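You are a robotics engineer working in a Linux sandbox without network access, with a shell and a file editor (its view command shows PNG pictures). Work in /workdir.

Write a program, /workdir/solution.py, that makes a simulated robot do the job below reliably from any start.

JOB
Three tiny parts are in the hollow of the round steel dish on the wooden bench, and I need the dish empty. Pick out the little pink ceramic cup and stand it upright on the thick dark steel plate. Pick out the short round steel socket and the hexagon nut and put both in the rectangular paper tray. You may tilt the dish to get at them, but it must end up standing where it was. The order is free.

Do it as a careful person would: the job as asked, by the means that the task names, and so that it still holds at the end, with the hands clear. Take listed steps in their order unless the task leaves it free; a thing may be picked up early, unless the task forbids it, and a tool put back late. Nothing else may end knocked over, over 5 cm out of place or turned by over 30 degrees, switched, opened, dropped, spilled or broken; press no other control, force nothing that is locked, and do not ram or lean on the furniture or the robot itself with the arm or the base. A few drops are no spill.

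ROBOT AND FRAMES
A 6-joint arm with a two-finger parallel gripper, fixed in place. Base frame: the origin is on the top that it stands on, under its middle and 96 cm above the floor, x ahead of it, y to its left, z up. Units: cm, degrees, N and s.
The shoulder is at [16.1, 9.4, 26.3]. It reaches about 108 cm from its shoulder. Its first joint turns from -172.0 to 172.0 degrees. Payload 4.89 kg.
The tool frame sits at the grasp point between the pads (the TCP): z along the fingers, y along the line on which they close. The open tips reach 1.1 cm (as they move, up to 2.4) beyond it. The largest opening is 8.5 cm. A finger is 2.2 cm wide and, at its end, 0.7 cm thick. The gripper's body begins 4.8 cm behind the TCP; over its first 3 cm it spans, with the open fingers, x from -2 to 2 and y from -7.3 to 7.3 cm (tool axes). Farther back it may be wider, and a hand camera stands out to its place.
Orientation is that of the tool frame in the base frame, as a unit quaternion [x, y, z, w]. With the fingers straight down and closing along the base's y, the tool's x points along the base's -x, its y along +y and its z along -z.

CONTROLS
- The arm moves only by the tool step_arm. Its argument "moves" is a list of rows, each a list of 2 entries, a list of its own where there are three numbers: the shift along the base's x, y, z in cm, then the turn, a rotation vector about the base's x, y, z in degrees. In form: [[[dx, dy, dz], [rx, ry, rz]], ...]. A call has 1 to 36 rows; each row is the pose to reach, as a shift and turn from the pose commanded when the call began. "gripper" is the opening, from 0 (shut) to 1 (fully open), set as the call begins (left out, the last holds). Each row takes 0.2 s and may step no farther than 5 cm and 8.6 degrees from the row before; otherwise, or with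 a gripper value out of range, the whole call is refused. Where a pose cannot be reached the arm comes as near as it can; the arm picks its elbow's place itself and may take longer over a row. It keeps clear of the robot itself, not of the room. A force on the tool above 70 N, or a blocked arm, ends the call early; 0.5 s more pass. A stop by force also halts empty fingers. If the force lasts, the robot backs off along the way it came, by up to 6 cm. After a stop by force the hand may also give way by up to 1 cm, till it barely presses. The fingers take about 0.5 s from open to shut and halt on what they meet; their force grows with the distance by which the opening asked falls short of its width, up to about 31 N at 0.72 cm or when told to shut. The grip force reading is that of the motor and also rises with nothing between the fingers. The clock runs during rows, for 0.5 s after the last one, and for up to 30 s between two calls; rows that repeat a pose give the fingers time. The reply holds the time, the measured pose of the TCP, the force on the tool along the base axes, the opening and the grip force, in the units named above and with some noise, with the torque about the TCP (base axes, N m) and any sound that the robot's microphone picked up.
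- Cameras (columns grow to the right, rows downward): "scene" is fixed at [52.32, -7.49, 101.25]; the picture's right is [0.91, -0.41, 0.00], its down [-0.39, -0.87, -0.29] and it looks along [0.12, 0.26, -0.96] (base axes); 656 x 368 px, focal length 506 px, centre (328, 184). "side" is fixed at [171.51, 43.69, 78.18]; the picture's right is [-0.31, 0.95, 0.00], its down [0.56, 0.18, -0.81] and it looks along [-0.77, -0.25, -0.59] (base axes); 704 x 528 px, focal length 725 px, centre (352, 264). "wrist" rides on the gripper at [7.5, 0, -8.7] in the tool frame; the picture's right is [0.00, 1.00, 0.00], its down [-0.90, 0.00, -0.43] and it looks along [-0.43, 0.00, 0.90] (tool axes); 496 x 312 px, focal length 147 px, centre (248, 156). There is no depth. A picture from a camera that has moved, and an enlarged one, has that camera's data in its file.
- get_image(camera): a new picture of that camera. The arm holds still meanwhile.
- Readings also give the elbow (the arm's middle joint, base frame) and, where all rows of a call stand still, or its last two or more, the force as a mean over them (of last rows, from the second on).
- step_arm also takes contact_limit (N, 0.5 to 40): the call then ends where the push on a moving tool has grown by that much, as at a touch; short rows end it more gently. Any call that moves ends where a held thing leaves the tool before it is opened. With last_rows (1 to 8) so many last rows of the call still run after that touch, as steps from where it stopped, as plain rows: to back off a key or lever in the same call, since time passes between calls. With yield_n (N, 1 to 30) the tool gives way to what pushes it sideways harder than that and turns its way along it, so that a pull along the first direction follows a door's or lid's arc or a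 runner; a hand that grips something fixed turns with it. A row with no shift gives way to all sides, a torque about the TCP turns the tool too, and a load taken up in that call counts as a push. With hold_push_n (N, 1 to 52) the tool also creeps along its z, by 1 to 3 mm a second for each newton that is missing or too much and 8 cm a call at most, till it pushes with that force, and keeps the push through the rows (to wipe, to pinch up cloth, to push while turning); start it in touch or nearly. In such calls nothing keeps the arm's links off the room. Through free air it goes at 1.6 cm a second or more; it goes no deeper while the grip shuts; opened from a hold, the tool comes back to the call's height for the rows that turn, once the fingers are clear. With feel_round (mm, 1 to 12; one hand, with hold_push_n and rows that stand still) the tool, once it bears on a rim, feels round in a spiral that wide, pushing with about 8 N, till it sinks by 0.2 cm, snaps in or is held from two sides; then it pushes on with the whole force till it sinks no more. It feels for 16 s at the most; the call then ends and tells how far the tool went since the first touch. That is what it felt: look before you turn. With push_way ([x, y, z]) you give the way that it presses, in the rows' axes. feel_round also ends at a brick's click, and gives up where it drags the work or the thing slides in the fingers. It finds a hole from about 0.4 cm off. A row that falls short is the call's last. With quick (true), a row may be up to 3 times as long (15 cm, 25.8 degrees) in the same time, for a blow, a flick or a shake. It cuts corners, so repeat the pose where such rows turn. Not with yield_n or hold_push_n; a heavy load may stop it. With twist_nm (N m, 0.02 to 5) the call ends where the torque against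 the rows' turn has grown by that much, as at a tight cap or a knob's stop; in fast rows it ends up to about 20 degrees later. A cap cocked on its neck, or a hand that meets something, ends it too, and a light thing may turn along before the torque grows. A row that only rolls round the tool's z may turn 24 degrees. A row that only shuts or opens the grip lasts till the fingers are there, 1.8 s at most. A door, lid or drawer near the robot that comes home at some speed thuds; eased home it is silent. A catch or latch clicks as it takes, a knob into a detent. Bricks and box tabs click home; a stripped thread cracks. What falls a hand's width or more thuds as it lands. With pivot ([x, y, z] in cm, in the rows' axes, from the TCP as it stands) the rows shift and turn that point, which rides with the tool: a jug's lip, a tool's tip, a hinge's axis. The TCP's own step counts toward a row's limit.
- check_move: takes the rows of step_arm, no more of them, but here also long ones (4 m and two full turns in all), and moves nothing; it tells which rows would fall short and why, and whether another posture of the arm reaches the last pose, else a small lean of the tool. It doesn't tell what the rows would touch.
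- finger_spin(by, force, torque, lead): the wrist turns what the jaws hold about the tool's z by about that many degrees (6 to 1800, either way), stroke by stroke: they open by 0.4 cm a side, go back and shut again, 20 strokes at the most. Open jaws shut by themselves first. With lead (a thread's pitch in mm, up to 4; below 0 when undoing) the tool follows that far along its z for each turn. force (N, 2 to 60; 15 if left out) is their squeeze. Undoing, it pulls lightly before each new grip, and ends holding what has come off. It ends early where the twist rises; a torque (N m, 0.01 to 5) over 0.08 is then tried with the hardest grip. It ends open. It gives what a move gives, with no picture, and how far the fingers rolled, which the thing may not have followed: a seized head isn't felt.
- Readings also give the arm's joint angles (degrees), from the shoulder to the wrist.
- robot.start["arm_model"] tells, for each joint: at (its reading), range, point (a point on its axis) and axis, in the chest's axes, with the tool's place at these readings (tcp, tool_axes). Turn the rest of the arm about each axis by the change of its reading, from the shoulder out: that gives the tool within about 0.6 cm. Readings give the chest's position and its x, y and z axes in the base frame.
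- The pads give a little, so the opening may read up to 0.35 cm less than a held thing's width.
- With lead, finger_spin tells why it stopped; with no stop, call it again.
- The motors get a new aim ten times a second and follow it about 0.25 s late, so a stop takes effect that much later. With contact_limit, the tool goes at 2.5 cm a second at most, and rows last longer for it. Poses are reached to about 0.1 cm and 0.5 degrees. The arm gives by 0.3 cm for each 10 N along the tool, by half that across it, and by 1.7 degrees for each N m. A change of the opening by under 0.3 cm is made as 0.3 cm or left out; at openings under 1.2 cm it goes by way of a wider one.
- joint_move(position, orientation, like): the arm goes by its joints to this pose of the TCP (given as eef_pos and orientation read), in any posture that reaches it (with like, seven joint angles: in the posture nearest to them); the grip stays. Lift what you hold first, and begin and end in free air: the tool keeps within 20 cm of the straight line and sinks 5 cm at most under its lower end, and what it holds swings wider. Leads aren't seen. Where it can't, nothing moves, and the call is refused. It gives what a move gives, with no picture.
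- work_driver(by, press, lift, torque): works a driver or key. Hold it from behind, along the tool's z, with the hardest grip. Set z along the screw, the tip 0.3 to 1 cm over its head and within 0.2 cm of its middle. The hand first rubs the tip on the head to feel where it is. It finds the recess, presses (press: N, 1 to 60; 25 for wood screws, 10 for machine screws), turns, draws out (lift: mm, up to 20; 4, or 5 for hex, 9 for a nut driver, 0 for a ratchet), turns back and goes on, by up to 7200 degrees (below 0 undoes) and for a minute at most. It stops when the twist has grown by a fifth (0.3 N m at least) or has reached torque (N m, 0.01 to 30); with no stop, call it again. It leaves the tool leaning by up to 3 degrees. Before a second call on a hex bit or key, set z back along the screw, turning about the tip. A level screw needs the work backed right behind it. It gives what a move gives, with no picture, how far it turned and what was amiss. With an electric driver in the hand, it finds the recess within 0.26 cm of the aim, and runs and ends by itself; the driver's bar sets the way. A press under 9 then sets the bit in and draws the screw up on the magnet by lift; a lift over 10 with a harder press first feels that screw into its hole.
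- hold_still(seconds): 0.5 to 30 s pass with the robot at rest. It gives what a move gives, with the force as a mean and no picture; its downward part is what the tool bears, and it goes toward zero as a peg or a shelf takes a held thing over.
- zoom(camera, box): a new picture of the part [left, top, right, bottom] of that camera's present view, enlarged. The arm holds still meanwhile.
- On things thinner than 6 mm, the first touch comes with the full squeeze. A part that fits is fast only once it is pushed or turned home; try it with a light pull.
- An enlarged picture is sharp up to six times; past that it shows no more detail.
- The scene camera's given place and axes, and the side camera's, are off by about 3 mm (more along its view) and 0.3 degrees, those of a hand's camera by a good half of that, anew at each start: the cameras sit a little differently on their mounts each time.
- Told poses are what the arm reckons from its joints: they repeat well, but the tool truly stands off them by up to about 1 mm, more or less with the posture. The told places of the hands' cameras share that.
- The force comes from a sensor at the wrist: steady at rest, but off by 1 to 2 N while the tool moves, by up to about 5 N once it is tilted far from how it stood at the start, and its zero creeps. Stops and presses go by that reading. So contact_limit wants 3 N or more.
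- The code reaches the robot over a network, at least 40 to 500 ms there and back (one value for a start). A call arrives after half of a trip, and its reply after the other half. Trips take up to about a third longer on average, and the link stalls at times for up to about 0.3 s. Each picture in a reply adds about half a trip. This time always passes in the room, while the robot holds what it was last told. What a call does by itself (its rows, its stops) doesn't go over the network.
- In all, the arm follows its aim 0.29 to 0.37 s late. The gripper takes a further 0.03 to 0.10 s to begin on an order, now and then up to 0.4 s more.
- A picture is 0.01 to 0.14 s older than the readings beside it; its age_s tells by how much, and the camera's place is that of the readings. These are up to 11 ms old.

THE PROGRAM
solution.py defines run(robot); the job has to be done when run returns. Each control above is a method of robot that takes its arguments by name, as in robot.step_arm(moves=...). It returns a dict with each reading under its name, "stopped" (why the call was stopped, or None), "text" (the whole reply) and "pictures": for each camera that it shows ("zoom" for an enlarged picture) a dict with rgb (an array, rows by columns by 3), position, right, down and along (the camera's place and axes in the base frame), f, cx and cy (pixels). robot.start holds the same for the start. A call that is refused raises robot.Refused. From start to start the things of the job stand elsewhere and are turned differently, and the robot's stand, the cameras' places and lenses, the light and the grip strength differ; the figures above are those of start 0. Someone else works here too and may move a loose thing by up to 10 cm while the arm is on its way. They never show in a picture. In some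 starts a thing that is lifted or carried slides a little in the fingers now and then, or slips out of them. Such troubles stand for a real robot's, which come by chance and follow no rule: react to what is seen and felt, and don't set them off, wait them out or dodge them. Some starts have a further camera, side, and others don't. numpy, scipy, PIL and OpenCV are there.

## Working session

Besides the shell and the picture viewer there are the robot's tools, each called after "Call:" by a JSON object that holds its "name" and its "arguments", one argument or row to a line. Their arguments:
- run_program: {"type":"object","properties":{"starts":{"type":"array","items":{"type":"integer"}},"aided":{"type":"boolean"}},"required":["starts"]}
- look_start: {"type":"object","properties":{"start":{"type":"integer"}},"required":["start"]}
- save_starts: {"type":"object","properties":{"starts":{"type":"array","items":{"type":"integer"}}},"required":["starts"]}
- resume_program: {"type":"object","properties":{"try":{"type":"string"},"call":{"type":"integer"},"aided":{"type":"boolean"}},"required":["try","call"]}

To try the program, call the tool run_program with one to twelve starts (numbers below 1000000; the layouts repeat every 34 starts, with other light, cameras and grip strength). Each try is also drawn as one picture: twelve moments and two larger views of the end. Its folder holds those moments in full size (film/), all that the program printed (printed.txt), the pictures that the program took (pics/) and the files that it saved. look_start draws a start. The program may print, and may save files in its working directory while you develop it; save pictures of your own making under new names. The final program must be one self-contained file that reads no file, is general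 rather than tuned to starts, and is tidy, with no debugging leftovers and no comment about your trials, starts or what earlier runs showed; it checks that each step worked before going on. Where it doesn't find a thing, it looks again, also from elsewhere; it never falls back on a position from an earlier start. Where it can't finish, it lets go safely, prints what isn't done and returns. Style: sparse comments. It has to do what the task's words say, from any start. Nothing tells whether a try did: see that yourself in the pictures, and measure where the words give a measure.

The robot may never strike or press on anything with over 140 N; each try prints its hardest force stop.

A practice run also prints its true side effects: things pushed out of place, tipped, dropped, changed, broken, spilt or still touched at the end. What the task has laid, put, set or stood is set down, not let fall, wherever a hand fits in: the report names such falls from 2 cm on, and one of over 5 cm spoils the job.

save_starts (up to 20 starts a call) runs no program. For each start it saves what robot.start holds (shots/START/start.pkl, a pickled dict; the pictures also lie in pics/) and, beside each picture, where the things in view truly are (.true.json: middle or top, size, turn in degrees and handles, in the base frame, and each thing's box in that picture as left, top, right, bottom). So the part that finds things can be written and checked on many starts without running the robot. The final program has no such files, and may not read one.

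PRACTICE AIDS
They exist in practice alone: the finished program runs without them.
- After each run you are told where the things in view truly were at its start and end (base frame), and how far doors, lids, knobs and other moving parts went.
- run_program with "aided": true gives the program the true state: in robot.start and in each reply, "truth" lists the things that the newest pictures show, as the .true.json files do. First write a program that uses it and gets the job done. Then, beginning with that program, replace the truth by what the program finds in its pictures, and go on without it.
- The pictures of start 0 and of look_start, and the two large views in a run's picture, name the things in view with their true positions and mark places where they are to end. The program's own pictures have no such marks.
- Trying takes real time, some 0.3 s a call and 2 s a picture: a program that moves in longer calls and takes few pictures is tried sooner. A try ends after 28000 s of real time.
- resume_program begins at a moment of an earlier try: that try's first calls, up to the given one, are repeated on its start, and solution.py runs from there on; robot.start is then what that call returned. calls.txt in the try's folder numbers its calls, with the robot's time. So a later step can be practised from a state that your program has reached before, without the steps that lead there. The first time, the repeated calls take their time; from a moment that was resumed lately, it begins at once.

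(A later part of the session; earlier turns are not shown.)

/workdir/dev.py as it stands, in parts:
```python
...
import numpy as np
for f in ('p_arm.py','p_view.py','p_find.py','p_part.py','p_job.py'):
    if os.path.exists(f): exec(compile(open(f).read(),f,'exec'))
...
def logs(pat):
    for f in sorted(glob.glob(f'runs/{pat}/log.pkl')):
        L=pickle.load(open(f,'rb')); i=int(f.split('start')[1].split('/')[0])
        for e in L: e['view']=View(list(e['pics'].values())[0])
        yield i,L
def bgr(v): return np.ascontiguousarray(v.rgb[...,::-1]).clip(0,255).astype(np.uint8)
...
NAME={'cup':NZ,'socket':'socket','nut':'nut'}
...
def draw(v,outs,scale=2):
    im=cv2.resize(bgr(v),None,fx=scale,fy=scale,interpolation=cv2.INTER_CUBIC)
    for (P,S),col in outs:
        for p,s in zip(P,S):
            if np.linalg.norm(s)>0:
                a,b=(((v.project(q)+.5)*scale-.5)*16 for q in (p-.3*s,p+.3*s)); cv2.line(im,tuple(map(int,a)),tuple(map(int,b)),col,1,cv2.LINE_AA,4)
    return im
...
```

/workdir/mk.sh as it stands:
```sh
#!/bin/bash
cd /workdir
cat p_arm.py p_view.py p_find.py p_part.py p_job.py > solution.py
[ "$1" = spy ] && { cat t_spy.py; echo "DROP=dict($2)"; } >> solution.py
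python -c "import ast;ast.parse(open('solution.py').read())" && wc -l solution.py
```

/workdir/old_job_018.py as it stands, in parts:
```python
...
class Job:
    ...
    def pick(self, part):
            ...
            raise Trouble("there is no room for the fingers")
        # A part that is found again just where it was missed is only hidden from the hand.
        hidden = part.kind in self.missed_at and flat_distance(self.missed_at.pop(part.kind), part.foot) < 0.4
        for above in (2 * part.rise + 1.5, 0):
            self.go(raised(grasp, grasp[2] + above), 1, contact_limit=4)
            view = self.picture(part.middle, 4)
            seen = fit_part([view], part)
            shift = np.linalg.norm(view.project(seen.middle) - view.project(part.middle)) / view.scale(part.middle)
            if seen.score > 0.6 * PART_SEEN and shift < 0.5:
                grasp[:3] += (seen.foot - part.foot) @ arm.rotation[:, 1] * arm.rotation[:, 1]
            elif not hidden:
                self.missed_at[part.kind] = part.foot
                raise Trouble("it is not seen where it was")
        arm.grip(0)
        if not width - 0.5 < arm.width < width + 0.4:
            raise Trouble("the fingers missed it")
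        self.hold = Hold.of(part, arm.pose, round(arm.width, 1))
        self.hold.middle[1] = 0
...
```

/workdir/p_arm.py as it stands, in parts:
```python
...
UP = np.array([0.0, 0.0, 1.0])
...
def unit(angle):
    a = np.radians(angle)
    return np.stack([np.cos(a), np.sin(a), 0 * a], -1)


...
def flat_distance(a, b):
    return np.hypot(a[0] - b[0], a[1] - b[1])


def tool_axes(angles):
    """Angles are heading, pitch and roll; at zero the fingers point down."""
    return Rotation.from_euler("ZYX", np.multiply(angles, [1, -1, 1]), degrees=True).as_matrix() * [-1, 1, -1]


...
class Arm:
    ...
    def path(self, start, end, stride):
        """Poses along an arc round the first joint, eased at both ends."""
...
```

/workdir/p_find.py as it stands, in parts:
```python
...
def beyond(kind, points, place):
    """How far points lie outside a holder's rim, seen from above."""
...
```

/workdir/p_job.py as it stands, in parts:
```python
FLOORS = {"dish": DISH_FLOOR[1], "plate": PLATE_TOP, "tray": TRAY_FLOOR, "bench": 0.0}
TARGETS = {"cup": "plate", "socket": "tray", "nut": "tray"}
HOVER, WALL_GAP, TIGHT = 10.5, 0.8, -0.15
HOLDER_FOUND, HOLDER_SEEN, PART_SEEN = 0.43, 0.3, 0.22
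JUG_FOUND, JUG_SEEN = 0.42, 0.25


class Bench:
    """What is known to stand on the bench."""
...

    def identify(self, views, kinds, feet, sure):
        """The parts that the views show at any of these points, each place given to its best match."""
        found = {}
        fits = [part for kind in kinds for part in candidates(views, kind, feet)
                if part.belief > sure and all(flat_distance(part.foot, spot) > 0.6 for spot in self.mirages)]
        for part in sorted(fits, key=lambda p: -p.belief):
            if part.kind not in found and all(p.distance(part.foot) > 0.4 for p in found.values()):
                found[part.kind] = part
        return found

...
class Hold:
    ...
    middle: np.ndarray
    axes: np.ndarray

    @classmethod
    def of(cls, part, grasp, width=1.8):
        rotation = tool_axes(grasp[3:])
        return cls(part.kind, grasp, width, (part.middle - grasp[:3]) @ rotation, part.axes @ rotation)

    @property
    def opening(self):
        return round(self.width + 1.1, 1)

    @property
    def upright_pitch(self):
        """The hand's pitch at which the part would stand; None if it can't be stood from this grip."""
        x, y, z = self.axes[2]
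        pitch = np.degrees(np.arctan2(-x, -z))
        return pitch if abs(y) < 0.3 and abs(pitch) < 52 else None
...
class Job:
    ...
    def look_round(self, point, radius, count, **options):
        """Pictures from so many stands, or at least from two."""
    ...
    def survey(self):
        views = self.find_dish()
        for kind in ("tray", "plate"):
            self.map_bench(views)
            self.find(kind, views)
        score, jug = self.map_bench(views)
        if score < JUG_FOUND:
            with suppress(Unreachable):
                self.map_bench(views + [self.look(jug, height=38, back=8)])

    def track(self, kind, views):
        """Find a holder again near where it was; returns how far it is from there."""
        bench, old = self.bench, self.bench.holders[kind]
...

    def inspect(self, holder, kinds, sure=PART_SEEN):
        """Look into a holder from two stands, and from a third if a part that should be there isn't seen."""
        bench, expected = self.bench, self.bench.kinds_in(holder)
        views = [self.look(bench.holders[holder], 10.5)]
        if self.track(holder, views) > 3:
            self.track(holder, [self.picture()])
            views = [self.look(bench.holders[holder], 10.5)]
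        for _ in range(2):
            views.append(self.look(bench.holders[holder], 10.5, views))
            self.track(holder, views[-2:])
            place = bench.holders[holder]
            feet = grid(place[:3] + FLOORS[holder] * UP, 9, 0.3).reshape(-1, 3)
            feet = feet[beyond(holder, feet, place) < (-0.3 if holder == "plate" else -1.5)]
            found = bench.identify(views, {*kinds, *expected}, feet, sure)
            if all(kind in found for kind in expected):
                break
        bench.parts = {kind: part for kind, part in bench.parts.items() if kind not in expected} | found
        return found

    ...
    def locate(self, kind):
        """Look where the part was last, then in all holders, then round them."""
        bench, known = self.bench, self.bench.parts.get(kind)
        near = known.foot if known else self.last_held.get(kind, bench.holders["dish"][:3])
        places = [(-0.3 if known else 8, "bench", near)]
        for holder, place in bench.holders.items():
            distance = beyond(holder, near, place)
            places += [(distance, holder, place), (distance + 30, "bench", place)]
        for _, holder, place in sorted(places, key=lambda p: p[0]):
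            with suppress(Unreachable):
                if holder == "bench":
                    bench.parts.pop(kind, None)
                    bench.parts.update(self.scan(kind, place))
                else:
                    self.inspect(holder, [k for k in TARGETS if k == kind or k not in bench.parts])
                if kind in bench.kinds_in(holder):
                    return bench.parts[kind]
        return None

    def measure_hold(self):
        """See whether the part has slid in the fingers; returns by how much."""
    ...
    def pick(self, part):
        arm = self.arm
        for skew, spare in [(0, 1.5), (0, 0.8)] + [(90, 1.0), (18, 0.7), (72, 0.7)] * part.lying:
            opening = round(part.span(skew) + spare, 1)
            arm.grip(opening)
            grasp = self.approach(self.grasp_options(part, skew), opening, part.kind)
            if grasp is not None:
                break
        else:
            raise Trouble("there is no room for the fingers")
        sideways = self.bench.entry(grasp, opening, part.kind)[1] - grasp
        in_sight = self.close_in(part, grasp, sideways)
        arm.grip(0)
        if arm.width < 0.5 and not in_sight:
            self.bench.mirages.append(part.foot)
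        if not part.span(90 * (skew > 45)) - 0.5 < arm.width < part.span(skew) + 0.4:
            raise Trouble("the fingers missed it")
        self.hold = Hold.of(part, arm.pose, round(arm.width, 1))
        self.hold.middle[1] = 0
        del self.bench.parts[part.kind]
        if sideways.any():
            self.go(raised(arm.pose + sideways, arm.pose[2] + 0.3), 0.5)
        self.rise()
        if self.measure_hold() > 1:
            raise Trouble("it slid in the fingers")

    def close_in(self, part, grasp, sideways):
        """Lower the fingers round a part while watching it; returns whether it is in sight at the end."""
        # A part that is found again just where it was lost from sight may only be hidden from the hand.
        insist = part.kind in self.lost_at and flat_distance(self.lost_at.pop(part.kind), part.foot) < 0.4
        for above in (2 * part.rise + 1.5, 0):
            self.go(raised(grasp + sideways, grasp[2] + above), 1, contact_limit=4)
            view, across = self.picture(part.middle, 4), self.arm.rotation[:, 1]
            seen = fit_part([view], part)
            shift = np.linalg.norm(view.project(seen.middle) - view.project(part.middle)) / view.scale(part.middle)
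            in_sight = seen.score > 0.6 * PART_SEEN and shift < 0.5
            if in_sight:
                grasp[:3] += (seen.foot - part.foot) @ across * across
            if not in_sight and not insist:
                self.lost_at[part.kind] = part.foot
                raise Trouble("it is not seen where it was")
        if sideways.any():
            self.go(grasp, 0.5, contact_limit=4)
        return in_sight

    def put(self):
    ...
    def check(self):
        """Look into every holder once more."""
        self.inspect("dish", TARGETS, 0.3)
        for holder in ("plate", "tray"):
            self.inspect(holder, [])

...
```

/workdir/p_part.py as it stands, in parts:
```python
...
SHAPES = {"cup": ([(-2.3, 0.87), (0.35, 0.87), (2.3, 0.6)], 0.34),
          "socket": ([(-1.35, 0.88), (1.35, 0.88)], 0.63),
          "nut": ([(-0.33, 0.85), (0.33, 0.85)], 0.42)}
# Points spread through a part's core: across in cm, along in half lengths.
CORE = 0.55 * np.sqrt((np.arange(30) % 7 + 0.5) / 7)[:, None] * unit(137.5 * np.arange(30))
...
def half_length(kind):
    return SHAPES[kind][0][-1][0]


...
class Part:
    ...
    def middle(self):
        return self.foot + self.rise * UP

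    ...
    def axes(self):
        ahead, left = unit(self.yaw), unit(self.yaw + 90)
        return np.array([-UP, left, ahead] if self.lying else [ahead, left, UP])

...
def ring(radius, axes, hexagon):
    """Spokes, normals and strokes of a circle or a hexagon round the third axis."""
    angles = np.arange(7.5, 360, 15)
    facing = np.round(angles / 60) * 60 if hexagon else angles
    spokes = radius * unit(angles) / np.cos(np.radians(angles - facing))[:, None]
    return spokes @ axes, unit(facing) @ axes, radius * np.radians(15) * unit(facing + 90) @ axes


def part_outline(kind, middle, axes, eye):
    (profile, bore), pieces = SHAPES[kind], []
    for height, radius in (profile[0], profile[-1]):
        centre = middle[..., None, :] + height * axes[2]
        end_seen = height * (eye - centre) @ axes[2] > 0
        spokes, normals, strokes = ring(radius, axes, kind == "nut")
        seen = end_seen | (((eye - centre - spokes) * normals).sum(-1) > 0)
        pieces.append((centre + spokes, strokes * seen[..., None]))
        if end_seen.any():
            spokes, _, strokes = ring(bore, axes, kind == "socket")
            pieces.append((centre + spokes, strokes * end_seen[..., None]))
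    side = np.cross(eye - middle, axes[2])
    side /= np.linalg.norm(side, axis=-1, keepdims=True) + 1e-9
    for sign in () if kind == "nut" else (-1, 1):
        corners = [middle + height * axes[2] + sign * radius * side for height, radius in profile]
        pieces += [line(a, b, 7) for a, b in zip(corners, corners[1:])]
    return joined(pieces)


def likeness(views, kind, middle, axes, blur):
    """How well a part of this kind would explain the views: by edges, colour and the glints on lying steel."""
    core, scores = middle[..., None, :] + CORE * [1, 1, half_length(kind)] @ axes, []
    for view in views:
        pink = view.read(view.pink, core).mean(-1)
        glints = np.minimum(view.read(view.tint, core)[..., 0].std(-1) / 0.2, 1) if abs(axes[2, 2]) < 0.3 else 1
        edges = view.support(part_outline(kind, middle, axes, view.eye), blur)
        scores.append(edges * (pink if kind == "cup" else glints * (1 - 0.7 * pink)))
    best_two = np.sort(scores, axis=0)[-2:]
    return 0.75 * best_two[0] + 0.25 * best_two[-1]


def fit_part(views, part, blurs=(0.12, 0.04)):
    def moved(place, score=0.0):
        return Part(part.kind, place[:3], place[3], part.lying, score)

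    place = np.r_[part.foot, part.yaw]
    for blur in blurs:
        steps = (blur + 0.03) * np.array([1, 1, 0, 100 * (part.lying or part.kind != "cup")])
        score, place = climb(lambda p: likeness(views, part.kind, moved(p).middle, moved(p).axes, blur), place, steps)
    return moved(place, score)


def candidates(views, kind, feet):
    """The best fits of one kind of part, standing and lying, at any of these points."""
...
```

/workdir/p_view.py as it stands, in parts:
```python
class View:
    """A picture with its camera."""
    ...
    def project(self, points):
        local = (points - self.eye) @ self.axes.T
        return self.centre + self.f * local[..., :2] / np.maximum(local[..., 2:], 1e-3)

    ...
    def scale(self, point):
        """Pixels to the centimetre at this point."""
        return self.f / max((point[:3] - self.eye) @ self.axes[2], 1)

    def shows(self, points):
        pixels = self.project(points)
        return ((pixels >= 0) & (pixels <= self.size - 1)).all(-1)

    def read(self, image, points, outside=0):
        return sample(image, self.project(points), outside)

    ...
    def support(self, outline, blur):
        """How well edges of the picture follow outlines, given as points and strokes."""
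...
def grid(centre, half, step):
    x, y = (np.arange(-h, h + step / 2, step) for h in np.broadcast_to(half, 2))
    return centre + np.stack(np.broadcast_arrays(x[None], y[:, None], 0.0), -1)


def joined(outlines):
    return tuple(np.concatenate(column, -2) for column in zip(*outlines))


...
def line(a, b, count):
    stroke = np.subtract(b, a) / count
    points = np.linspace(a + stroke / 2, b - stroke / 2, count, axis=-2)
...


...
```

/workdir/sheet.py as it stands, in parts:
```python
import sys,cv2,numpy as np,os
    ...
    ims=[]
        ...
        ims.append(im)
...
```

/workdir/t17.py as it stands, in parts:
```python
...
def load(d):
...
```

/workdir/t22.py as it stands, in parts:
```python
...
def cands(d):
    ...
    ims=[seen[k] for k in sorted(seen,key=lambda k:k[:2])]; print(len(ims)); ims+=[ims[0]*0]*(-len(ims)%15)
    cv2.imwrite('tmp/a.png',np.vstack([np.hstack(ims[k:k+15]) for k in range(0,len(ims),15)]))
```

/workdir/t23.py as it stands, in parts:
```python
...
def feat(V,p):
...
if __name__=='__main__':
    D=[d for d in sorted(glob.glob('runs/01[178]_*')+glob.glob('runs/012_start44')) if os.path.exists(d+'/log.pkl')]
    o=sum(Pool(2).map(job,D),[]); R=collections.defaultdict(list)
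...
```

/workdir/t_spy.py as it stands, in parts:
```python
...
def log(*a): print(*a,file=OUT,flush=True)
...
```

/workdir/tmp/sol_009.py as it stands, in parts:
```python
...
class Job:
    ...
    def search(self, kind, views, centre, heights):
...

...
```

```bash
cd /workdir && grep -A400 -m1 "inspect \['tray'\] {'socket" runs/020_start317/trace.txt | grep -v "look\|> best\|> track\|> approach  \|let_go" | sed 's/stopped in row \([0-9]*\): the force on the tool changed.*po /TOUCH\1 /; s/  */ /g' | cut -c1-210 | sed -n 8,50p; cat > t29.py <<'EOF'
from t22 import *
ims=[]
for pat in ('020_start317','020_start318'):
  for i,L in logs(pat):
    row=[]
    for k,e in enumerate(L):
        t=e['truth']['nut']
        if 'scene' not in e['pics'] and abs(t['tilt']-90)<30:
            v=e['view']; v.eye+=tool_axes(e['pose'][3:])@e['err']; c=np.array(t['centre'])
            if not v.shows(c): continue
            p=v.project(c); s=v.scale(c); M=np.array([[1,0,-p[0]],[0,1,-p[1]]])*(30/s); M[:,2]+=70
            im=cv2.warpAffine(bgr(v),M,(140,140),flags=cv2.INTER_CUBIC); cv2.putText(im,f"{k} {e['tag'][-8:]}",(2,12),0,.45,(0,255,0),1); row.append(im)
    print(t); ims+=row[:10]
cv2.imwrite('tmp/a.png',np.vstack([np.hstack(ims[k:k+10]) for k in range(0,len(ims),10)]))
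EOF
python t29.py
```

```text
134 pic 38 pick/close_in
 > fit_part nut(0.39 [86.55 16.88 -6.39] y90 U) 0.1s
135 211.7 pick/close_in [86.57, 17.05, -3.78] [63. -0. 0.] [-0.1, -0.3, 0.8] 3.27 
136 pic 39 pick/close_in
 > fit_part nut(0.37 [86.54 16.85 -6.39] y90 U) 0.1s
137 213.3 pick/grip [86.56, 17.05, -3.77] [63. -0. 0.] [0.1, -0.2, 0.8] 1.65 
138 215.1 pick/rise [86.6, 17.06, 2.68] [63. -0. 0.] [-0.8, 0.5, -0.5] 0.0 stopped in row 7: the held thing left the tool; the commanded pose is now the measured one [ 0.42 -1.7 8.48] 90
 > candidates ['nut'] ['nut(0.21 [87.75 15.99 -6.39] y19 U)', 'nut(0.08 [88.21 24.94 -6.39] y22 U)', 'nut(0.18 [89.09 14.27 -6.39] y97 L)', 'nut(0.16 [94.27 20.31 -6.39] y9 L)'] 1.2s
 > inspect ['dish'] {} 3.0s
 > new_spots [[87.5, 31.46, -7.79]] 0.1s
 > candidates ['nut'] ['nut(0.25 [87.69 32.21 -7.79] y4 U)', 'nut(0.07 [89.73 28.61 -7.79] y37 U)', 'nut(0.12 [87.81 33.28 -7.79] y60 L)', 'nut(0.19 [86.9 32.05 -7.79] y64 L)'] 1.1s
 > scan ['nut'] {'nut': 'nut(0.25 [87.69 32.21 -7.79] y4 U)'} 6.0s
165 245.9 pick/grip [84.07, 39.83, 7.91] [21. 10. -0.] [-0.5, 0.0, -0.1] 3.35 
167 250.2 pick/approach [87.78, 32.16, 2.72] [94. -0. 0.] [0.2, 0.9, -0.5] 3.35 
 > approach ['nut'] [87.69, 32.21, -5.2, 93.98, 0.0, 0.0] 0.5s
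168 253.4 pick/close_in [87.68, 32.25, -3.05] [94. 0. -0.] [0.4, 1.0, 0.7] 3.35 
169 pic 48 pick/close_in
 > fit_part nut(0.20 [87.92 31.56 -7.79] y54 U) 0.1s
 > new_spots [[87.46, 32.06, -7.79], [98.97, 32.03, -7.79]] 0.2s
 > candidates ['nut'] ['nut(0.20 [87.77 32.12 -7.79] y-5 U)', 'nut(0.07 [88.68 30.92 -7.79] y8 U)', 'nut(0.12 [87.23 32.72 -7.79] y111 L)', 'nut(0.12 [87.67 31.23 -7.79] y108 L)'] 1.1s
 > candidates ['nut'] ['nut(0.20 [99.65 31.95 -7.79] y27 U)', 'nut(0.11 [101.09 32.97 -7.79] y36 U)', 'nut(0.21 [98.75 30.88 -7.79] y97 L)', 'nut(0.17 [100.52 30.87 -7.79] y108 L)'] 0.9s
 > candidates ['nut'] ['nut(0.25 [87.69 32.25 -7.79] y0 U)', 'nut(0.08 [88.58 30.86 -7.79] y4 U)', 'nut(0.14 [87.5 32.79 -7.79] y85 L)', 'nut(0.12 [87.72 31.29 -7.79] y106 L)'] 1.3s
 > scan ['nut'] {'nut': 'nut(0.25 [87.69 32.25 -7.79] y0 U)'} 14.7s
209 301.3 pick/grip [84.26, 40.54, 7.92] [21. 10. 0.] [0.3, 0.1, 0.4] 3.32 
211 305.5 pick/approach [87.73, 32.3, 2.65] [90. 0. 0.] [-0.4, 0.4, 0.1] 3.32 
 > approach ['nut'] [87.69, 32.25, -5.2, 90.42, 0.0, 0.0] 0.6s
212 308.7 pick/close_in [87.7, 32.25, -2.99] [90. -0. -0.] [-1.1, -0.2, 0.4] 3.32 
213 pic 61 pick/close_in
 > fit_part nut(0.19 [87.9 31.55 -7.79] y52 U) 0.1s
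214 310.8 pick/close_in [87.68, 32.24, -5.22] [90. -0. -0.] [-0.3, -0.3, 0.4] 3.32 
215 pic 62 pick/close_in
 > fit_part nut(0.15 [87.95 31.49 -7.79] y66 U) 0.1s
216 312.4 pick/grip [87.67, 32.23, -5.22] [90. -0. -0.] [0.3, 0.4, 0.4] 0.0 
 > new_spots [[87.42, 32.08, -7.79], [98.49, 31.05, -7.79], [98.97, 32.07, -7.79]] 0.1s
 > candidates ['nut'] ['nut(0.25 [87.8 31.97 -7.79] y31 U)', 'nut(0.07 [87.53 33.61 -7.79] y41 U)', 'nut(0.14 [87.39 31.73 -7.79] y45 L)', 'nut(0.08 [88.64 31.05 -7.79] y95 L)'] 0.9s
 > candidates ['nut'] ['nut(0.20 [99.51 32.21 -7.79] y11 U)', 'nut(0.17 [97.93 30.22 -7.79] y18 U)', 'nut(0.22 [98.4 30.75 -7.79] y92 L)', 'nut(0.25 [97.63 28.64 -7.79] y3 L)'] 0.9s
 > candidates ['nut'] ['nut(0.20 [99.78 32.14 -7.79] y-29 U)', 'nut(0.11 [101.1 32.97 -7.79] y35 U)', 'nut(0.22 [98.67 30.83 -7.79] y90 L)', 'nut(0.20 [100.43 30.94 -7.79] y89 L)'] 0.8s
 > candidates ['nut'] ['nut(0.23 [87.78 32.12 -7.79] y-5 U)', 'nut(0.08 [88.66 30.86 -7.79] y6 U)', 'nut(0.17 [87.6 32.83 -7.79] y77 L)', 'nut(0.11 [87.87 31.31 -7.79] y109 L)'] 0.7s
 > scan ['nut'] {} 17.0s
 > candidates ['nut'] ['nut(0.21 [87.74 15.98 -6.39] y24 U)', 'nut(0.08 [88.39 24.95 -6.39] y4 U)', 'nut(0.17 [89.13 14.24 -6.39] y98 L)', 'nut(0.16 [87.37 16.27 -6.39] y132 L)'] 1.0s
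 > inspect ['dish'] {} 2.6s
 > candidates ['nut'] ['nut(0.15 [99.08 15.66 -6.59] y26 U)', 'nut(0.12 [98.17 29.39 -6.59] y4 U)', 'nut(0.19 [102.15 20.46 -6.59] y-5 L)', 'nut(0.15 [99.94 21.57 -6.59] y78 L)'] 1.2s
 > candidates ['cup'] ['cup(0.44 [99.69 22.65 -6.59] y0 U)', 'cup(0.08 [98.84 22.02 -6.59] y0 U)', 'cup(0.16 [99.91 22.81 -6.59] y199 L)', 'cup(0.07 [98.47 22.37 -6.59] y197 L)'] 2.5s
{'name': 'nut', 'centre': [87.9, 15.9, -5.8], 'size': [1.9, 1.6, 0.8], 'yaw': 35.0, 'tilt': 90, 'foot_top_z': [-6.6, -5.0]}
{'name': 'nut', 'centre': [32.5, -22.5, 1.2], 'size': [1.9, 1.6, 0.8], 'yaw': -39.0, 'tilt': 90, 'foot_top_z': [0.0, 2.4]}
```

View /workdir/tmp/a.png

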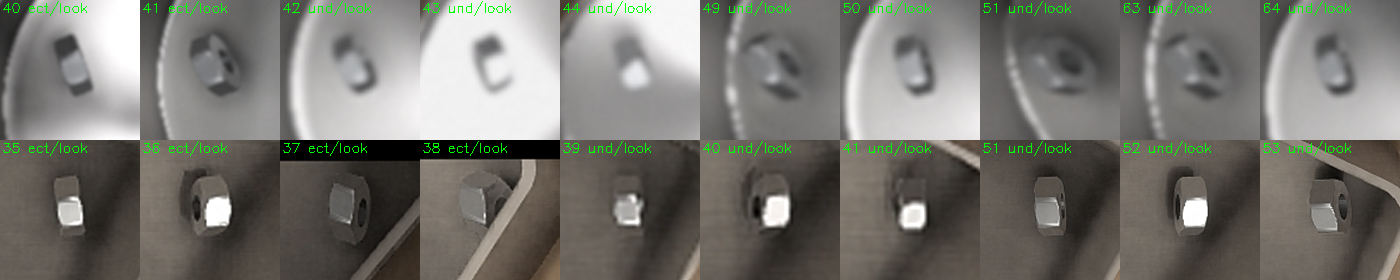

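```bash
cd /workdir && python - <<'EOF'
def sub(f,a,b,n=1):
    s=open(f).read(); assert s.count(a)==n,(f,a,s.count(a)); open(f,'w').write(s.replace(a,b))
sub('p_part.py','''    side = np.cross(eye - middle, axes[2])
    side /= np.linalg.norm(side, axis=-1, keepdims=True) + 1e-9
    for sign in () if kind == "nut" else (-1, 1):
        corners = [middle + height * axes[2] + sign * radius * side for height, radius in profile]
        pieces += [line(a, b, 7) for a, b in zip(corners, corners[1:])]
''','''    sight = (eye - middle) / np.linalg.norm(eye - middle, axis=-1, keepdims=True)
    if kind == "nut":
        ribs = [(1.1 * spoke, sight @ spoke > -0.45 if abs(axes[2, 2]) < 0.3 else 0) for spoke in unit(np.arange(30, 390, 60)) @ axes]
    else:
        side = np.cross(sight, axes[2])
        ribs = [(sign * side / (np.linalg.norm(side, axis=-1, keepdims=True) + 1e-9), 1) for sign in (-1, 1)]
    for spoke, seen in ribs:
        corners = [middle + height * axes[2] + radius * spoke for height, radius in profile]
        for a, b in zip(corners, corners[1:]):
            points, strokes = line(a, b, 3 if kind == "nut" else 7)
            pieces.append((points, strokes * np.reshape(seen, np.shape(seen) + (1, 1))))
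''')
EOF
cat > t30.py <<'EOF'
from t22 import *
def job(d):
    o=[];seen=set()
    for where,p,ok,cross,V,d,k in cands(d):
        if p.kind=='nut' and len(V)>1 and k not in seen and where!='benchW':
            seen.add(k); L=pickle.load(open('runs/'+d+'/log.pkl','rb')); t=L[k]['truth']['nut']; c=np.array(t['centre'])
            if abs(t['tilt']-90)<30 and flat_distance(c,p.foot)<9 and where!='bench' and len(o)<5:
                r=[]
                for prof in ([(-.33,.85),(.33,.85)],[(-.38,.82),(.38,.82)],[(-.35,.8),(.35,.8)]):
                    SHAPES['nut']=(prof,.42); C=candidates(V,'nut',grid(np.r_[c[:2],p.foot[2]],1.5,.3).reshape(-1,3)); u=max(C[:2],key=lambda p:p.score); l=max(C[2:],key=lambda p:p.score)
                    r.append(f'U{u.score:.2f} L{l.score:.2f} y{l.yaw:.0f} e{flat_distance(l.foot,c):.2f}')
                o.append(f'{d} {k} {where} '+' | '.join(r))
    return o
if __name__=='__main__':
    for o in Pool(2).map(job,['runs/020_start317','runs/020_start318']): print('\n'.join(o))
EOF
OMP_NUM_THREADS=1 python t30.py
```

```text
020_start318 36 tray U0.22 L0.36 y54 e0.19 | U0.23 L0.43 y50 e0.17 | U0.23 L0.38 y55 e0.22
```

```bash
cd /workdir && cat > t30.py <<'EOF'
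from t22 import *
def job(a):
    d,ks=a; o=[]; L=pickle.load(open('runs/'+d+'/log.pkl','rb'))
    I=[k for k,e in enumerate(L) if 'inspect' in e['tag'] and abs(e['truth']['nut']['tilt']-90)<30 and View(list(e['pics'].values())[0]).shows(np.array(e['truth']['nut']['centre']))]
    G=[[k for k in I if 0<=k-j<3] for j in I if j-1 not in I]; ims=[]
    for g in G[:4]:
        V=[]
        for k in g:
            e=L[k]; v=View(list(e['pics'].values())[0]); v.eye+=tool_axes(e['pose'][3:])@e['err']; V.append(v)
        t=e['truth']['nut']; c=np.array(t['centre']); r=[]
        for prof in ([(-.33,.85),(.33,.85)],[(-.35,.8),(.35,.8)],[(-.4,.8),(.4,.8)],[(-.38,.82),(.38,.82)]):
            SHAPES['nut']=(prof,.42); C=candidates(V,'nut',grid(np.r_[c[:2],e['z']+ks],1.5,.3).reshape(-1,3)); u=max(C[:2],key=lambda p:p.score); l=max(C[2:],key=lambda p:p.score)
            r.append(f'U{u.score:.2f} L{l.score:.2f} y{l.yaw:.0f} e{flat_distance(l.foot,c):.2f}')
        o.append(f'{d} {g} '+' | '.join(r))
        for v in V[:2]:
            im=draw(v,[(part_outline('nut',l.middle,l.axes,v.eye),(0,255,0))],4); p=(v.project(c)*4).astype(int); ims.append(cv2.resize(im[max(p[1]-110,0):p[1]+110,max(p[0]-110,0):p[0]+110],(220,220)))
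    return o,ims[:4]
if __name__=='__main__':
    R=Pool(2).map(job,[('020_start317',1.4),('020_start318',.4)])
    for o,_ in R: print('\n'.join(o))
    cv2.imwrite('tmp/a.png',np.hstack(R[0][1][:3]+R[1][1][:3]))
EOF
OMP_NUM_THREADS=1 python t30.py
```

```text
020_start317 [40, 41] U0.21 L0.23 y125 e0.34 | U0.19 L0.25 y125 e0.33 | U0.19 L0.26 y126 e0.30 | U0.19 L0.26 y125 e0.31
020_start317 [78, 79] U0.21 L0.18 y124 e0.35 | U0.20 L0.19 y123 e0.33 | U0.19 L0.20 y128 e0.31 | U0.19 L0.19 y131 e0.33
020_start317 [117, 118] U0.20 L0.17 y125 e0.35 | U0.18 L0.19 y125 e0.34 | U0.18 L0.21 y125 e0.32 | U0.18 L0.20 y125 e0.33
020_start318 [35, 36, 37] U0.22 L0.40 y52 e0.08 | U0.23 L0.39 y52 e0.09 | U0.21 L0.44 y51 e0.16 | U0.23 L0.42 y52 e0.07
```

View /workdir/tmp/a.png

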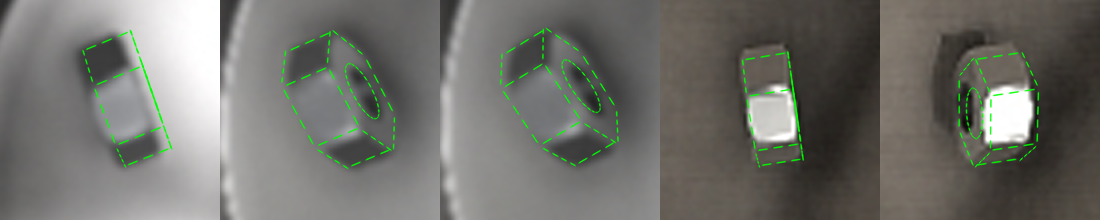

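```bash
cd /workdir && sed -i 's/"nut": (\[(-0.33, 0.85), (0.33, 0.85)\], 0.42)/"nut": ([(-0.37, 0.83), (0.37, 0.83)], 0.42)/' p_part.py && cat > t31.py <<'EOF'
from t22 import *
import t23
def job(d):
    o=[];seen=set()
    for where,p,ok,cross,V,d,k in cands(d):
        key=(where,p.kind,p.lying,k,tuple(p.foot.round()))
        if p.kind=='nut' and not cross and (ok or p.score>.17) and len(V)>1 and key not in seen and where!='benchW':
            seen.add(key); q=fit_part(V,p); o.append((where,p.kind,p.lying,ok,q.score,float(t23.feat(V,q)),d,k))
    return o
if __name__=='__main__':
    s=open('p_part.py').read().replace('if abs(axes[2, 2]) < 0.3 else 1','if False else 1'); import dev,t22
    for m in (dev,t22,sys.modules['__main__']): exec(s,m.__dict__)
    D=[d for d in sorted(glob.glob('runs/01[178]_*')+glob.glob('runs/020*')) if os.path.exists(d+'/log.pkl')]
    o=sum(Pool(2).map(job,D),[]); R=collections.defaultdict(list)
    for x in o: R[x[:4]].append(x[4:])
    for key in sorted(R):
        a=sorted(R[key]); b=np.array([x[:2] for x in a]); print('' if key[3] else '      ',key,len(a),*[np.percentile(b[:,0]*np.minimum(b[:,1]/t,1),[0,50,90,100]).round(2) for t in (.01,.12,.2)],a[0 if key[3] else -1][2:])
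EOF
OMP_NUM_THREADS=1 python t31.py; sed -i 's/    R=Pool/    exec(open("p_part.py").read().replace("if abs(axes[2, 2]) < 0.3 else 1","if False else 1"),globals())\n    R=Pool/' t30.py; OMP_NUM_THREADS=1 python t30.py
```

```text
       ('bench', 'nut', False, False) 24 [0.17 0.22 0.26 0.26] [0.04 0.14 0.21 0.22] [0.02 0.08 0.19 0.21] ('020_start317', 149)
 ('bench', 'nut', False, True) 6 [0.41 0.5  0.53 0.53] [0.41 0.5  0.53 0.53] [0.41 0.5  0.53 0.53] ('020_start115', 48)
       ('bench', 'nut', True, False) 18 [0.12 0.16 0.24 0.24] [0.1  0.15 0.19 0.24] [0.06 0.15 0.17 0.19] ('020_start317', 143)
 ('dish', 'nut', False, True) 174 [0.32 0.39 0.43 0.5 ] [0.32 0.39 0.43 0.5 ] [0.27 0.39 0.43 0.5 ] ('020_start317', 26)
       ('dish', 'nut', True, False) 254 [0.02 0.1  0.15 0.24] [0.01 0.09 0.12 0.2 ] [0.01 0.08 0.11 0.15] ('011_start28', 25)
       ('plate', 'nut', True, False) 21 [0.11 0.18 0.22 0.23] [0.11 0.18 0.22 0.23] [0.09 0.17 0.19 0.23] ('020_start318', 59)
       ('tray', 'nut', False, False) 5 [0.21 0.21 0.25 0.26] [0.16 0.2  0.21 0.22] [0.09 0.12 0.18 0.21] ('011_start1', 33)
 ('tray', 'nut', False, True) 75 [0.46 0.53 0.56 0.59] [0.46 0.53 0.56 0.59] [0.46 0.53 0.56 0.59] ('018_start214', 42)
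       ('tray', 'nut', True, False) 68 [0.09 0.12 0.16 0.39] [0.03 0.06 0.12 0.27] [0.02 0.04 0.1  0.16] ('017_start125', 36)
 ('tray', 'nut', True, True) 1 [0.43 0.43 0.43 0.43] [0.43 0.43 0.43 0.43] [0.43 0.43 0.43 0.43] ('020_start318', 36)
020_start317 [40, 41] U0.21 L0.30 y124 e0.31 | U0.19 L0.30 y124 e0.30 | U0.19 L0.31 y124 e0.27 | U0.19 L0.32 y124 e0.28
020_start317 [78, 79] U0.21 L0.26 y119 e0.31 | U0.20 L0.26 y120 e0.30 | U0.19 L0.25 y123 e0.28 | U0.19 L0.24 y127 e0.28
020_start317 [117, 118] U0.20 L0.21 y120 e0.89 | U0.18 L0.26 y124 e0.29 | U0.18 L0.26 y124 e0.27 | U0.18 L0.26 y124 e0.28
020_start318 [35, 36, 37] U0.22 L0.40 y52 e0.09 | U0.23 L0.39 y51 e0.09 | U0.21 L0.44 y51 e0.16 | U0.23 L0.42 y52 e0.07
```

```bash
cd /workdir && sed -i 's/"nut": (\[(-0.37, 0.83), (0.37, 0.83)\], 0.42)/"nut": ([(-0.33, 0.85), (0.33, 0.85)], 0.42)/' p_part.py && python - <<'EOF'
import re
def sub(f,a,b,n=1):
    s=open(f).read(); assert s.count(a)==n,(f,a,s.count(a)); open(f,'w').write(s.replace(a,b))
P='p_part.py';J='p_job.py'
s=open(P).read()
a=s.index('    @property\n    def belief'); b=s.index('    @property\n    def middle'); s=s[:a]+s[b:]
a=s.index('def part_outline('); b=s.index('def fit_part(')
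s=s[:a]+'''def part_outline(kind, middle, axes, eye):
    (profile, bore), pieces = SHAPES[kind], []
    for height, radius in (profile[0], profile[-1]):
        centre = middle[..., None, :] + height * axes[2]
        end_seen = height * (eye - centre) @ axes[2] > 0
        spokes, normals, strokes = ring(radius, axes, kind == "nut")
        seen = end_seen | (((eye - centre - spokes) * normals).sum(-1) > 0)
        pieces.append((centre + spokes, strokes * seen[..., None]))
        if end_seen.any():
            spokes, _, strokes = ring(bore, axes, kind == "socket")
            pieces.append((centre + spokes, strokes * end_seen[..., None]))
    if kind != "nut":
        side = np.cross(eye - middle, axes[2])
        ribs = [sign * side / (np.linalg.norm(side, axis=-1, keepdims=True) + 1e-9) for sign in (-1, 1)]
    else:
        ribs = [1.1 * spoke for spoke in unit(np.arange(90, 271, 60)) @ axes if axes[0, 2] < -0.9]
    for rib in ribs:
        corners = [middle + height * axes[2] + radius * rib for height, radius in profile]
        pieces += [line(a, b, 7) for a, b in zip(corners, corners[1:])]
    return joined(pieces)


def likeness(views, kind, middle, axes, blur):
    """How well a part of this kind would explain the views, by its edges and by its colour or its glints."""
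    core, scores = middle[..., None, :] + CORE * [1, 1, half_length(kind)] @ axes, []
    shine = 0.2 if kind == "socket" and abs(axes[2, 2]) < 0.3 else 0.12
    for view in views:
        pink = view.read(view.pink, core).mean(-1)
        glints = np.minimum(view.read(view.tint, core)[..., 0].std(-1) / shine, 1)
        edges = view.support(part_outline(kind, middle, axes, view.eye), blur)
        scores.append(edges * (pink if kind == "cup" else glints * (1 - 0.7 * pink)))
    best_two = np.sort(scores, axis=0)[-2:]
    return 0.75 * best_two[0] + 0.25 * best_two[-1]


'''+s[b:]
open(P,'w').write(s)
sub(J,'part.belief > sure','part.score > sure'); sub(J,'-p.belief','-p.score')
sub(J,'''                    return bench.parts[kind]
        return None
''','''                    return bench.parts[kind]
        # A part that leans on something fits its outline poorly.
        return self.inspect("dish", [kind], 0.65 * PART_SEEN).get(kind)
''')
EOF
cat > t32.py <<'EOF'
from dev import *
import re,collections,sys
from multiprocessing import Pool
def job(d):
    L=pickle.load(open(d+'/log.pkl','rb')); cur=[]; o=[]; seen=set()
    for l in open(d+'/trace.txt'):
        m=re.match(r'\d+ pic (\d+) (.*)',l)
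        if m and 'inspect/look' in m[2]: cur.append(int(m[1]))
        m=re.search(r"> inspect \['(\w+)'",l)
        if m and len(cur)>1:
            h=m[1]; V=[]
            for k in cur[-3:]:
                e=L[k]; v=View(list(e['pics'].values())[0]); v.eye+=tool_axes(e['pose'][3:])@e['err']; V.append(v)
            T=e['truth']; name={'dish':DI,'tray':TR,'plate':PL}[h]
            key=(h,)+tuple(tuple(np.round(T[n]['centre'])) for n in NAME.values() if flat_distance(T[n]['centre'],T[name]['centre'])<9)
            if key in seen: cur=[]; continue
            seen.add(key); place=np.r_[T[name]['centre'][:2],e['z'],T[name]['yaw']]
            feet=grid(place[:3]+FLOORS[h]*UP,9,.3).reshape(-1,3); feet=feet[beyond(h,feet,place)<(-.3 if h=='plate' else -1.5)]
            F=Bench().identify(V,list(NAME),feet,.15)
            for kind,n in NAME.items():
                t=T[n]; there=beyond(h,np.array(t['centre']),place)<-.3 and t['centre'][2]<e['z']+4.5; p=F.get(kind); ly=abs(t['tilt']-90)<45
                if there:
                    ok=p and flat_distance(p.foot,t['centre'])<.6 and p.lying==ly
                    o.append((h,kind,ly,'true' if ok else 'WRONG',round(p.score,2) if p else 0,d[5:],k))
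                elif p: o.append((h,kind,p.lying,'false',round(p.score,2),d[5:],k))
        if '> inspect' in l: cur=[]
    return o
if __name__=='__main__':
    D=[d for d in sorted(sum((glob.glob('runs/'+p) for p in sys.argv[1:]),[])) if os.path.exists(d+'/log.pkl') and d!='runs/019_start309']
    o=sum(Pool(2).map(job,D,1),[]); R=collections.defaultdict(list)
    for x in o: R[x[:4]].append((float(x[4]),)+x[5:])
    for key in sorted(R):
        a=sorted(R[key]); print(key,len(a),np.percentile([x[0] for x in a],[0,10,50,90,100]).round(2),a[:3] if key[3]=='true' else a[-3:])
EOF
time OMP_NUM_THREADS=1 python t32.py '020*' '019*' '011*'
```

```text
Still running in the background as job /tmp/bash_jobs.1000/e77bfc871fa9 (pid 7135).
```

```bash
cat /tmp/bash_jobs.1000/e77bfc871fa9/stdout; tail -4 /tmp/bash_jobs.1000/e77bfc871fa9/stderr
```

```text
('dish', 'cup', False, 'true') 33 [0.37 0.41 0.47 0.5  0.52] [(0.37, '019_start300', 8), (0.37, '019_start310', 8), (0.38, '020_start313', 8)]
('dish', 'nut', False, 'true') 121 [0.26 0.38 0.42 0.46 0.51] [(0.26, '019_start310', 23), (0.34, '020_start317', 26), (0.37, '011_start4', 5)]
('dish', 'nut', True, 'true') 1 [0.3 0.3 0.3 0.3 0.3] [(0.3, '020_start317', 41)]
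('dish', 'socket', False, 'true') 71 [0.26 0.3  0.34 0.37 0.45] [(0.26, '019_start310', 17), (0.28, '019_start300', 8), (0.28, '019_start310', 8)]
('dish', 'socket', True, 'true') 9 [0.25 0.25 0.27 0.38 0.4 ] [(0.25, '019_start310', 56), (0.25, '020_start309', 29), (0.27, '019_start310', 23)]
('plate', 'cup', False, 'true') 33 [0.41 0.47 0.53 0.56 0.6 ] [(0.41, '020_start316', 15), (0.45, '019_start301', 19), (0.46, '020_start317', 15)]
('plate', 'nut', False, 'false') 1 [0.16 0.16 0.16 0.16 0.16] [(0.16, '020_start317', 15)]
('plate', 'nut', True, 'false') 27 [0.15 0.17 0.2  0.23 0.26] [(0.23, '020_start309', 15), (0.24, '019_start304', 15), (0.26, '019_start301', 19)]
('plate', 'socket', True, 'false') 10 [0.15 0.16 0.18 0.2  0.24] [(0.19, '020_start318', 16), (0.2, '019_start301', 19), (0.24, '020_start313', 15)]
('tray', 'nut', False, 'false') 11 [0.16 0.16 0.17 0.21 0.22] [(0.2, '011_start1', 23), (0.21, '020_start313', 22), (0.22, '019_start307', 35)]
('tray', 'nut', False, 'true') 34 [0.41 0.51 0.54 0.57 0.61] [(0.41, '019_start300', 44), (0.45, '019_start304', 69), (0.46, '011_start2', 36)]
('tray', 'nut', True, 'false') 2 [0.21 0.21 0.22 0.22 0.22] [(0.21, '011_start32', 23), (0.22, '011_start28', 23)]
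('tray', 'nut', True, 'true') 1 [0.35 0.35 0.35 0.35 0.35] [(0.35, '020_start318', 36)]
('tray', 'socket', False, 'true') 49 [0.32 0.4  0.45 0.53 0.59] [(0.32, '019_start300', 29), (0.33, '019_start300', 44), (0.38, '019_start301', 48)]
('tray', 'socket', True, 'false') 3 [0.15 0.15 0.15 0.25 0.28] [(0.15, '020_start309', 33), (0.15, '020_start311', 49), (0.28, '019_start307', 22)]
('tray', 'socket', True, 'true') 17 [0.28 0.29 0.35 0.39 0.44] [(0.28, '019_start304', 58), (0.28, '019_start304', 69), (0.29, '019_start302', 46)]

real	10m46.433s
user	19m17.756s
sys	0m50.768s
```

```bash
cd /workdir && python - <<'EOF'
def sub(f,a,b,n=1):
    s=open(f).read(); assert s.count(a)==n,(f,a,s.count(a)); open(f,'w').write(s.replace(a,b))
J='p_job.py'
sub(J,'''HOLDER_FOUND, HOLDER_SEEN, PART_SEEN = 0.43, 0.3, 0.22
JUG_FOUND, JUG_SEEN = 0.42, 0.25
''','''# Least match scores.
HOLDER_FOUND, HOLDER_SEEN, JUG_FOUND, JUG_SEEN, PART_SEEN = 0.43, 0.3, 0.42, 0.25, 0.22
PART_FOUND = {"dish": 0.22, "plate": 0.29, "tray": 0.25, "bench": 0.23}
''')
sub(J,'''    def inspect(self, holder, kinds, sure=PART_SEEN):''','''    def inspect(self, holder, kinds, strictness=1.0):''')
sub(J,'''feet, sure)
            if all''','''feet, strictness * PART_FOUND[holder])
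            if all''')
sub(J,'''            with suppress(Unreachable):
                if len(feet) and (found := bench.identify(self.look_round(spot, 6, 3), [kind], feet, PART_SEEN)):
                    return found
''','''            with suppress(Unreachable):
                views = self.look_round(spot, 6, 3) if len(feet) else []
                if found := bench.identify(views, [kind], feet, PART_FOUND["bench"]):
                    return found
''')
sub(J,'''[kind], 0.65 * PART_SEEN)''','''[kind], 0.65)''')
sub(J,'''self.inspect("dish", TARGETS, 0.3)''','''self.inspect("dish", TARGETS, 1.15)''')
sub(J,'''        in_sight = self.close_in(part, grasp, sideways)
''','''        self.close_in(part, grasp, sideways)
''')
sub(J,'''        if arm.width < 0.5 and not in_sight:''','''        if arm.width < 0.5:''')
sub(J,'''        del self.bench.parts[part.kind]
''','''        del self.bench.parts[part.kind]
        self.bench.mirages.clear()
''')
sub(J,'''        """Lower the fingers round a part while watching it; returns whether it is in sight at the end."""''','''        """Lower the open fingers round a part while watching that it stays."""''')
sub(J,'''            in_sight = seen.score > 0.6 * PART_SEEN and shift < 0.5
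            if in_sight:
''','''            if seen.score > 0.6 * PART_SEEN and shift < 0.5:
''')
sub(J,'''            if not in_sight and not insist:''','''            elif not insist:''')
sub(J,'''        return in_sight
''','')
EOF
grep -n "close_in\|not seen" runs/019_start300/trace.txt | head -0; grep -B3 -A1 "fit_part.*(0\.\(0\|1[0-3]\)" runs/0{19,20}*/trace.txt | grep fit_part | cut -c1-110 | head -30; ./mk.sh spy "cup=1"
```

```text
runs/019_start132/trace.txt:   > fit_part  socket(0.07 [ 23.66 -24.37   0.07] y102 L) 0.1s
runs/019_start132/trace.txt:   > fit_part  socket(0.08 [ 23.42 -24.66   0.07] y112 L) 0.1s
runs/019_start300/trace.txt-   > fit_part  nut(0.29 [72.07  6.08 -6.49] y26 U) 0.1s
runs/019_start300/trace.txt:   > fit_part  nut(0.08 [72.28  6.45 -6.49] y30 U) 0.1s
runs/019_start300/trace.txt-   > fit_part  nut(0.29 [72.04  6.07 -6.49] y26 U) 0.1s
runs/019_start300/trace.txt:   > fit_part  nut(0.09 [72.25  6.39 -6.49] y30 U) 0.1s
runs/019_start302/trace.txt:   > fit_part  socket(0.04 [ 20.79 -41.6    1.45] y42 U) 0.1s
runs/019_start309/trace.txt:   > fit_part  socket(0.09 [78.16  2.89 -6.55] y-47 U) 0.1s
runs/019_start310/trace.txt:   > fit_part  nut(0.04 [55.99 -9.68 -7.94] y35 U) 0.1s
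runs/019_start310/trace.txt:   > fit_part  nut(0.08 [ 55.75 -10.1   -7.94] y71 U) 0.1s
runs/019_start310/trace.txt:   > fit_part  nut(0.05 [ 55.92 -10.16  -7.94] y51 U) 0.1s
runs/020_start115/trace.txt:   > fit_part  nut(0.02 [70.43 15.47 -7.93] y-35 U) 0.1s
runs/020_start311/trace.txt-   > fit_part  nut(0.29 [69.48 -8.65 -7.54] y66 U) 0.1s
runs/020_start311/trace.txt:   > fit_part  nut(0.07 [69.9  -8.64 -7.54] y27 U) 0.1s
runs/020_start313/trace.txt-   > fit_part  socket(0.14 [64.14  0.2  -7.97] y22 U) 0.1s
runs/020_start313/trace.txt:   > fit_part  socket(0.11 [64.1   0.21 -7.97] y31 U) 0.1s
runs/020_start313/trace.txt-   > fit_part  socket(0.14 [64.13  0.2  -7.97] y82 U) 0.1s
runs/020_start313/trace.txt:   > fit_part  socket(0.11 [64.04  0.21 -7.97] y68 U) 0.1s
runs/020_start313/trace.txt:   > fit_part  nut(0.02 [69.72 -0.11 -7.97] y63 U) 0.1s
runs/020_start314/trace.txt:   > fit_part  socket(0.06 [78.32 15.25 -6.53] y-6 U) 0.1s
runs/020_start318/trace.txt:   > fit_part  nut(0.11 [ 60.97 -18.11   1.32] y129 L) 0.1s
runs/020_start318/trace.txt:   > fit_part  nut(0.12 [ 61.02 -19.69   1.32] y118 L) 0.1s
runs/020_start318/trace.txt:   > fit_part  nut(0.12 [ 61.28 -17.98   1.32] y125 L) 0.1s
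runs/020_start318/trace.txt:   > fit_part  nut(0.11 [ 61.37 -17.91   1.32] y116 L) 0.1s
runs/020_start318/trace.txt:   > fit_part  nut(0.02 [ 62.68 -18.53   1.32] y128 L) 0.1s
runs/020_start318/trace.txt:   > fit_part  nut(0.11 [ 61.02 -19.67   1.32] y119 L) 0.1s
1242 solution.py
```

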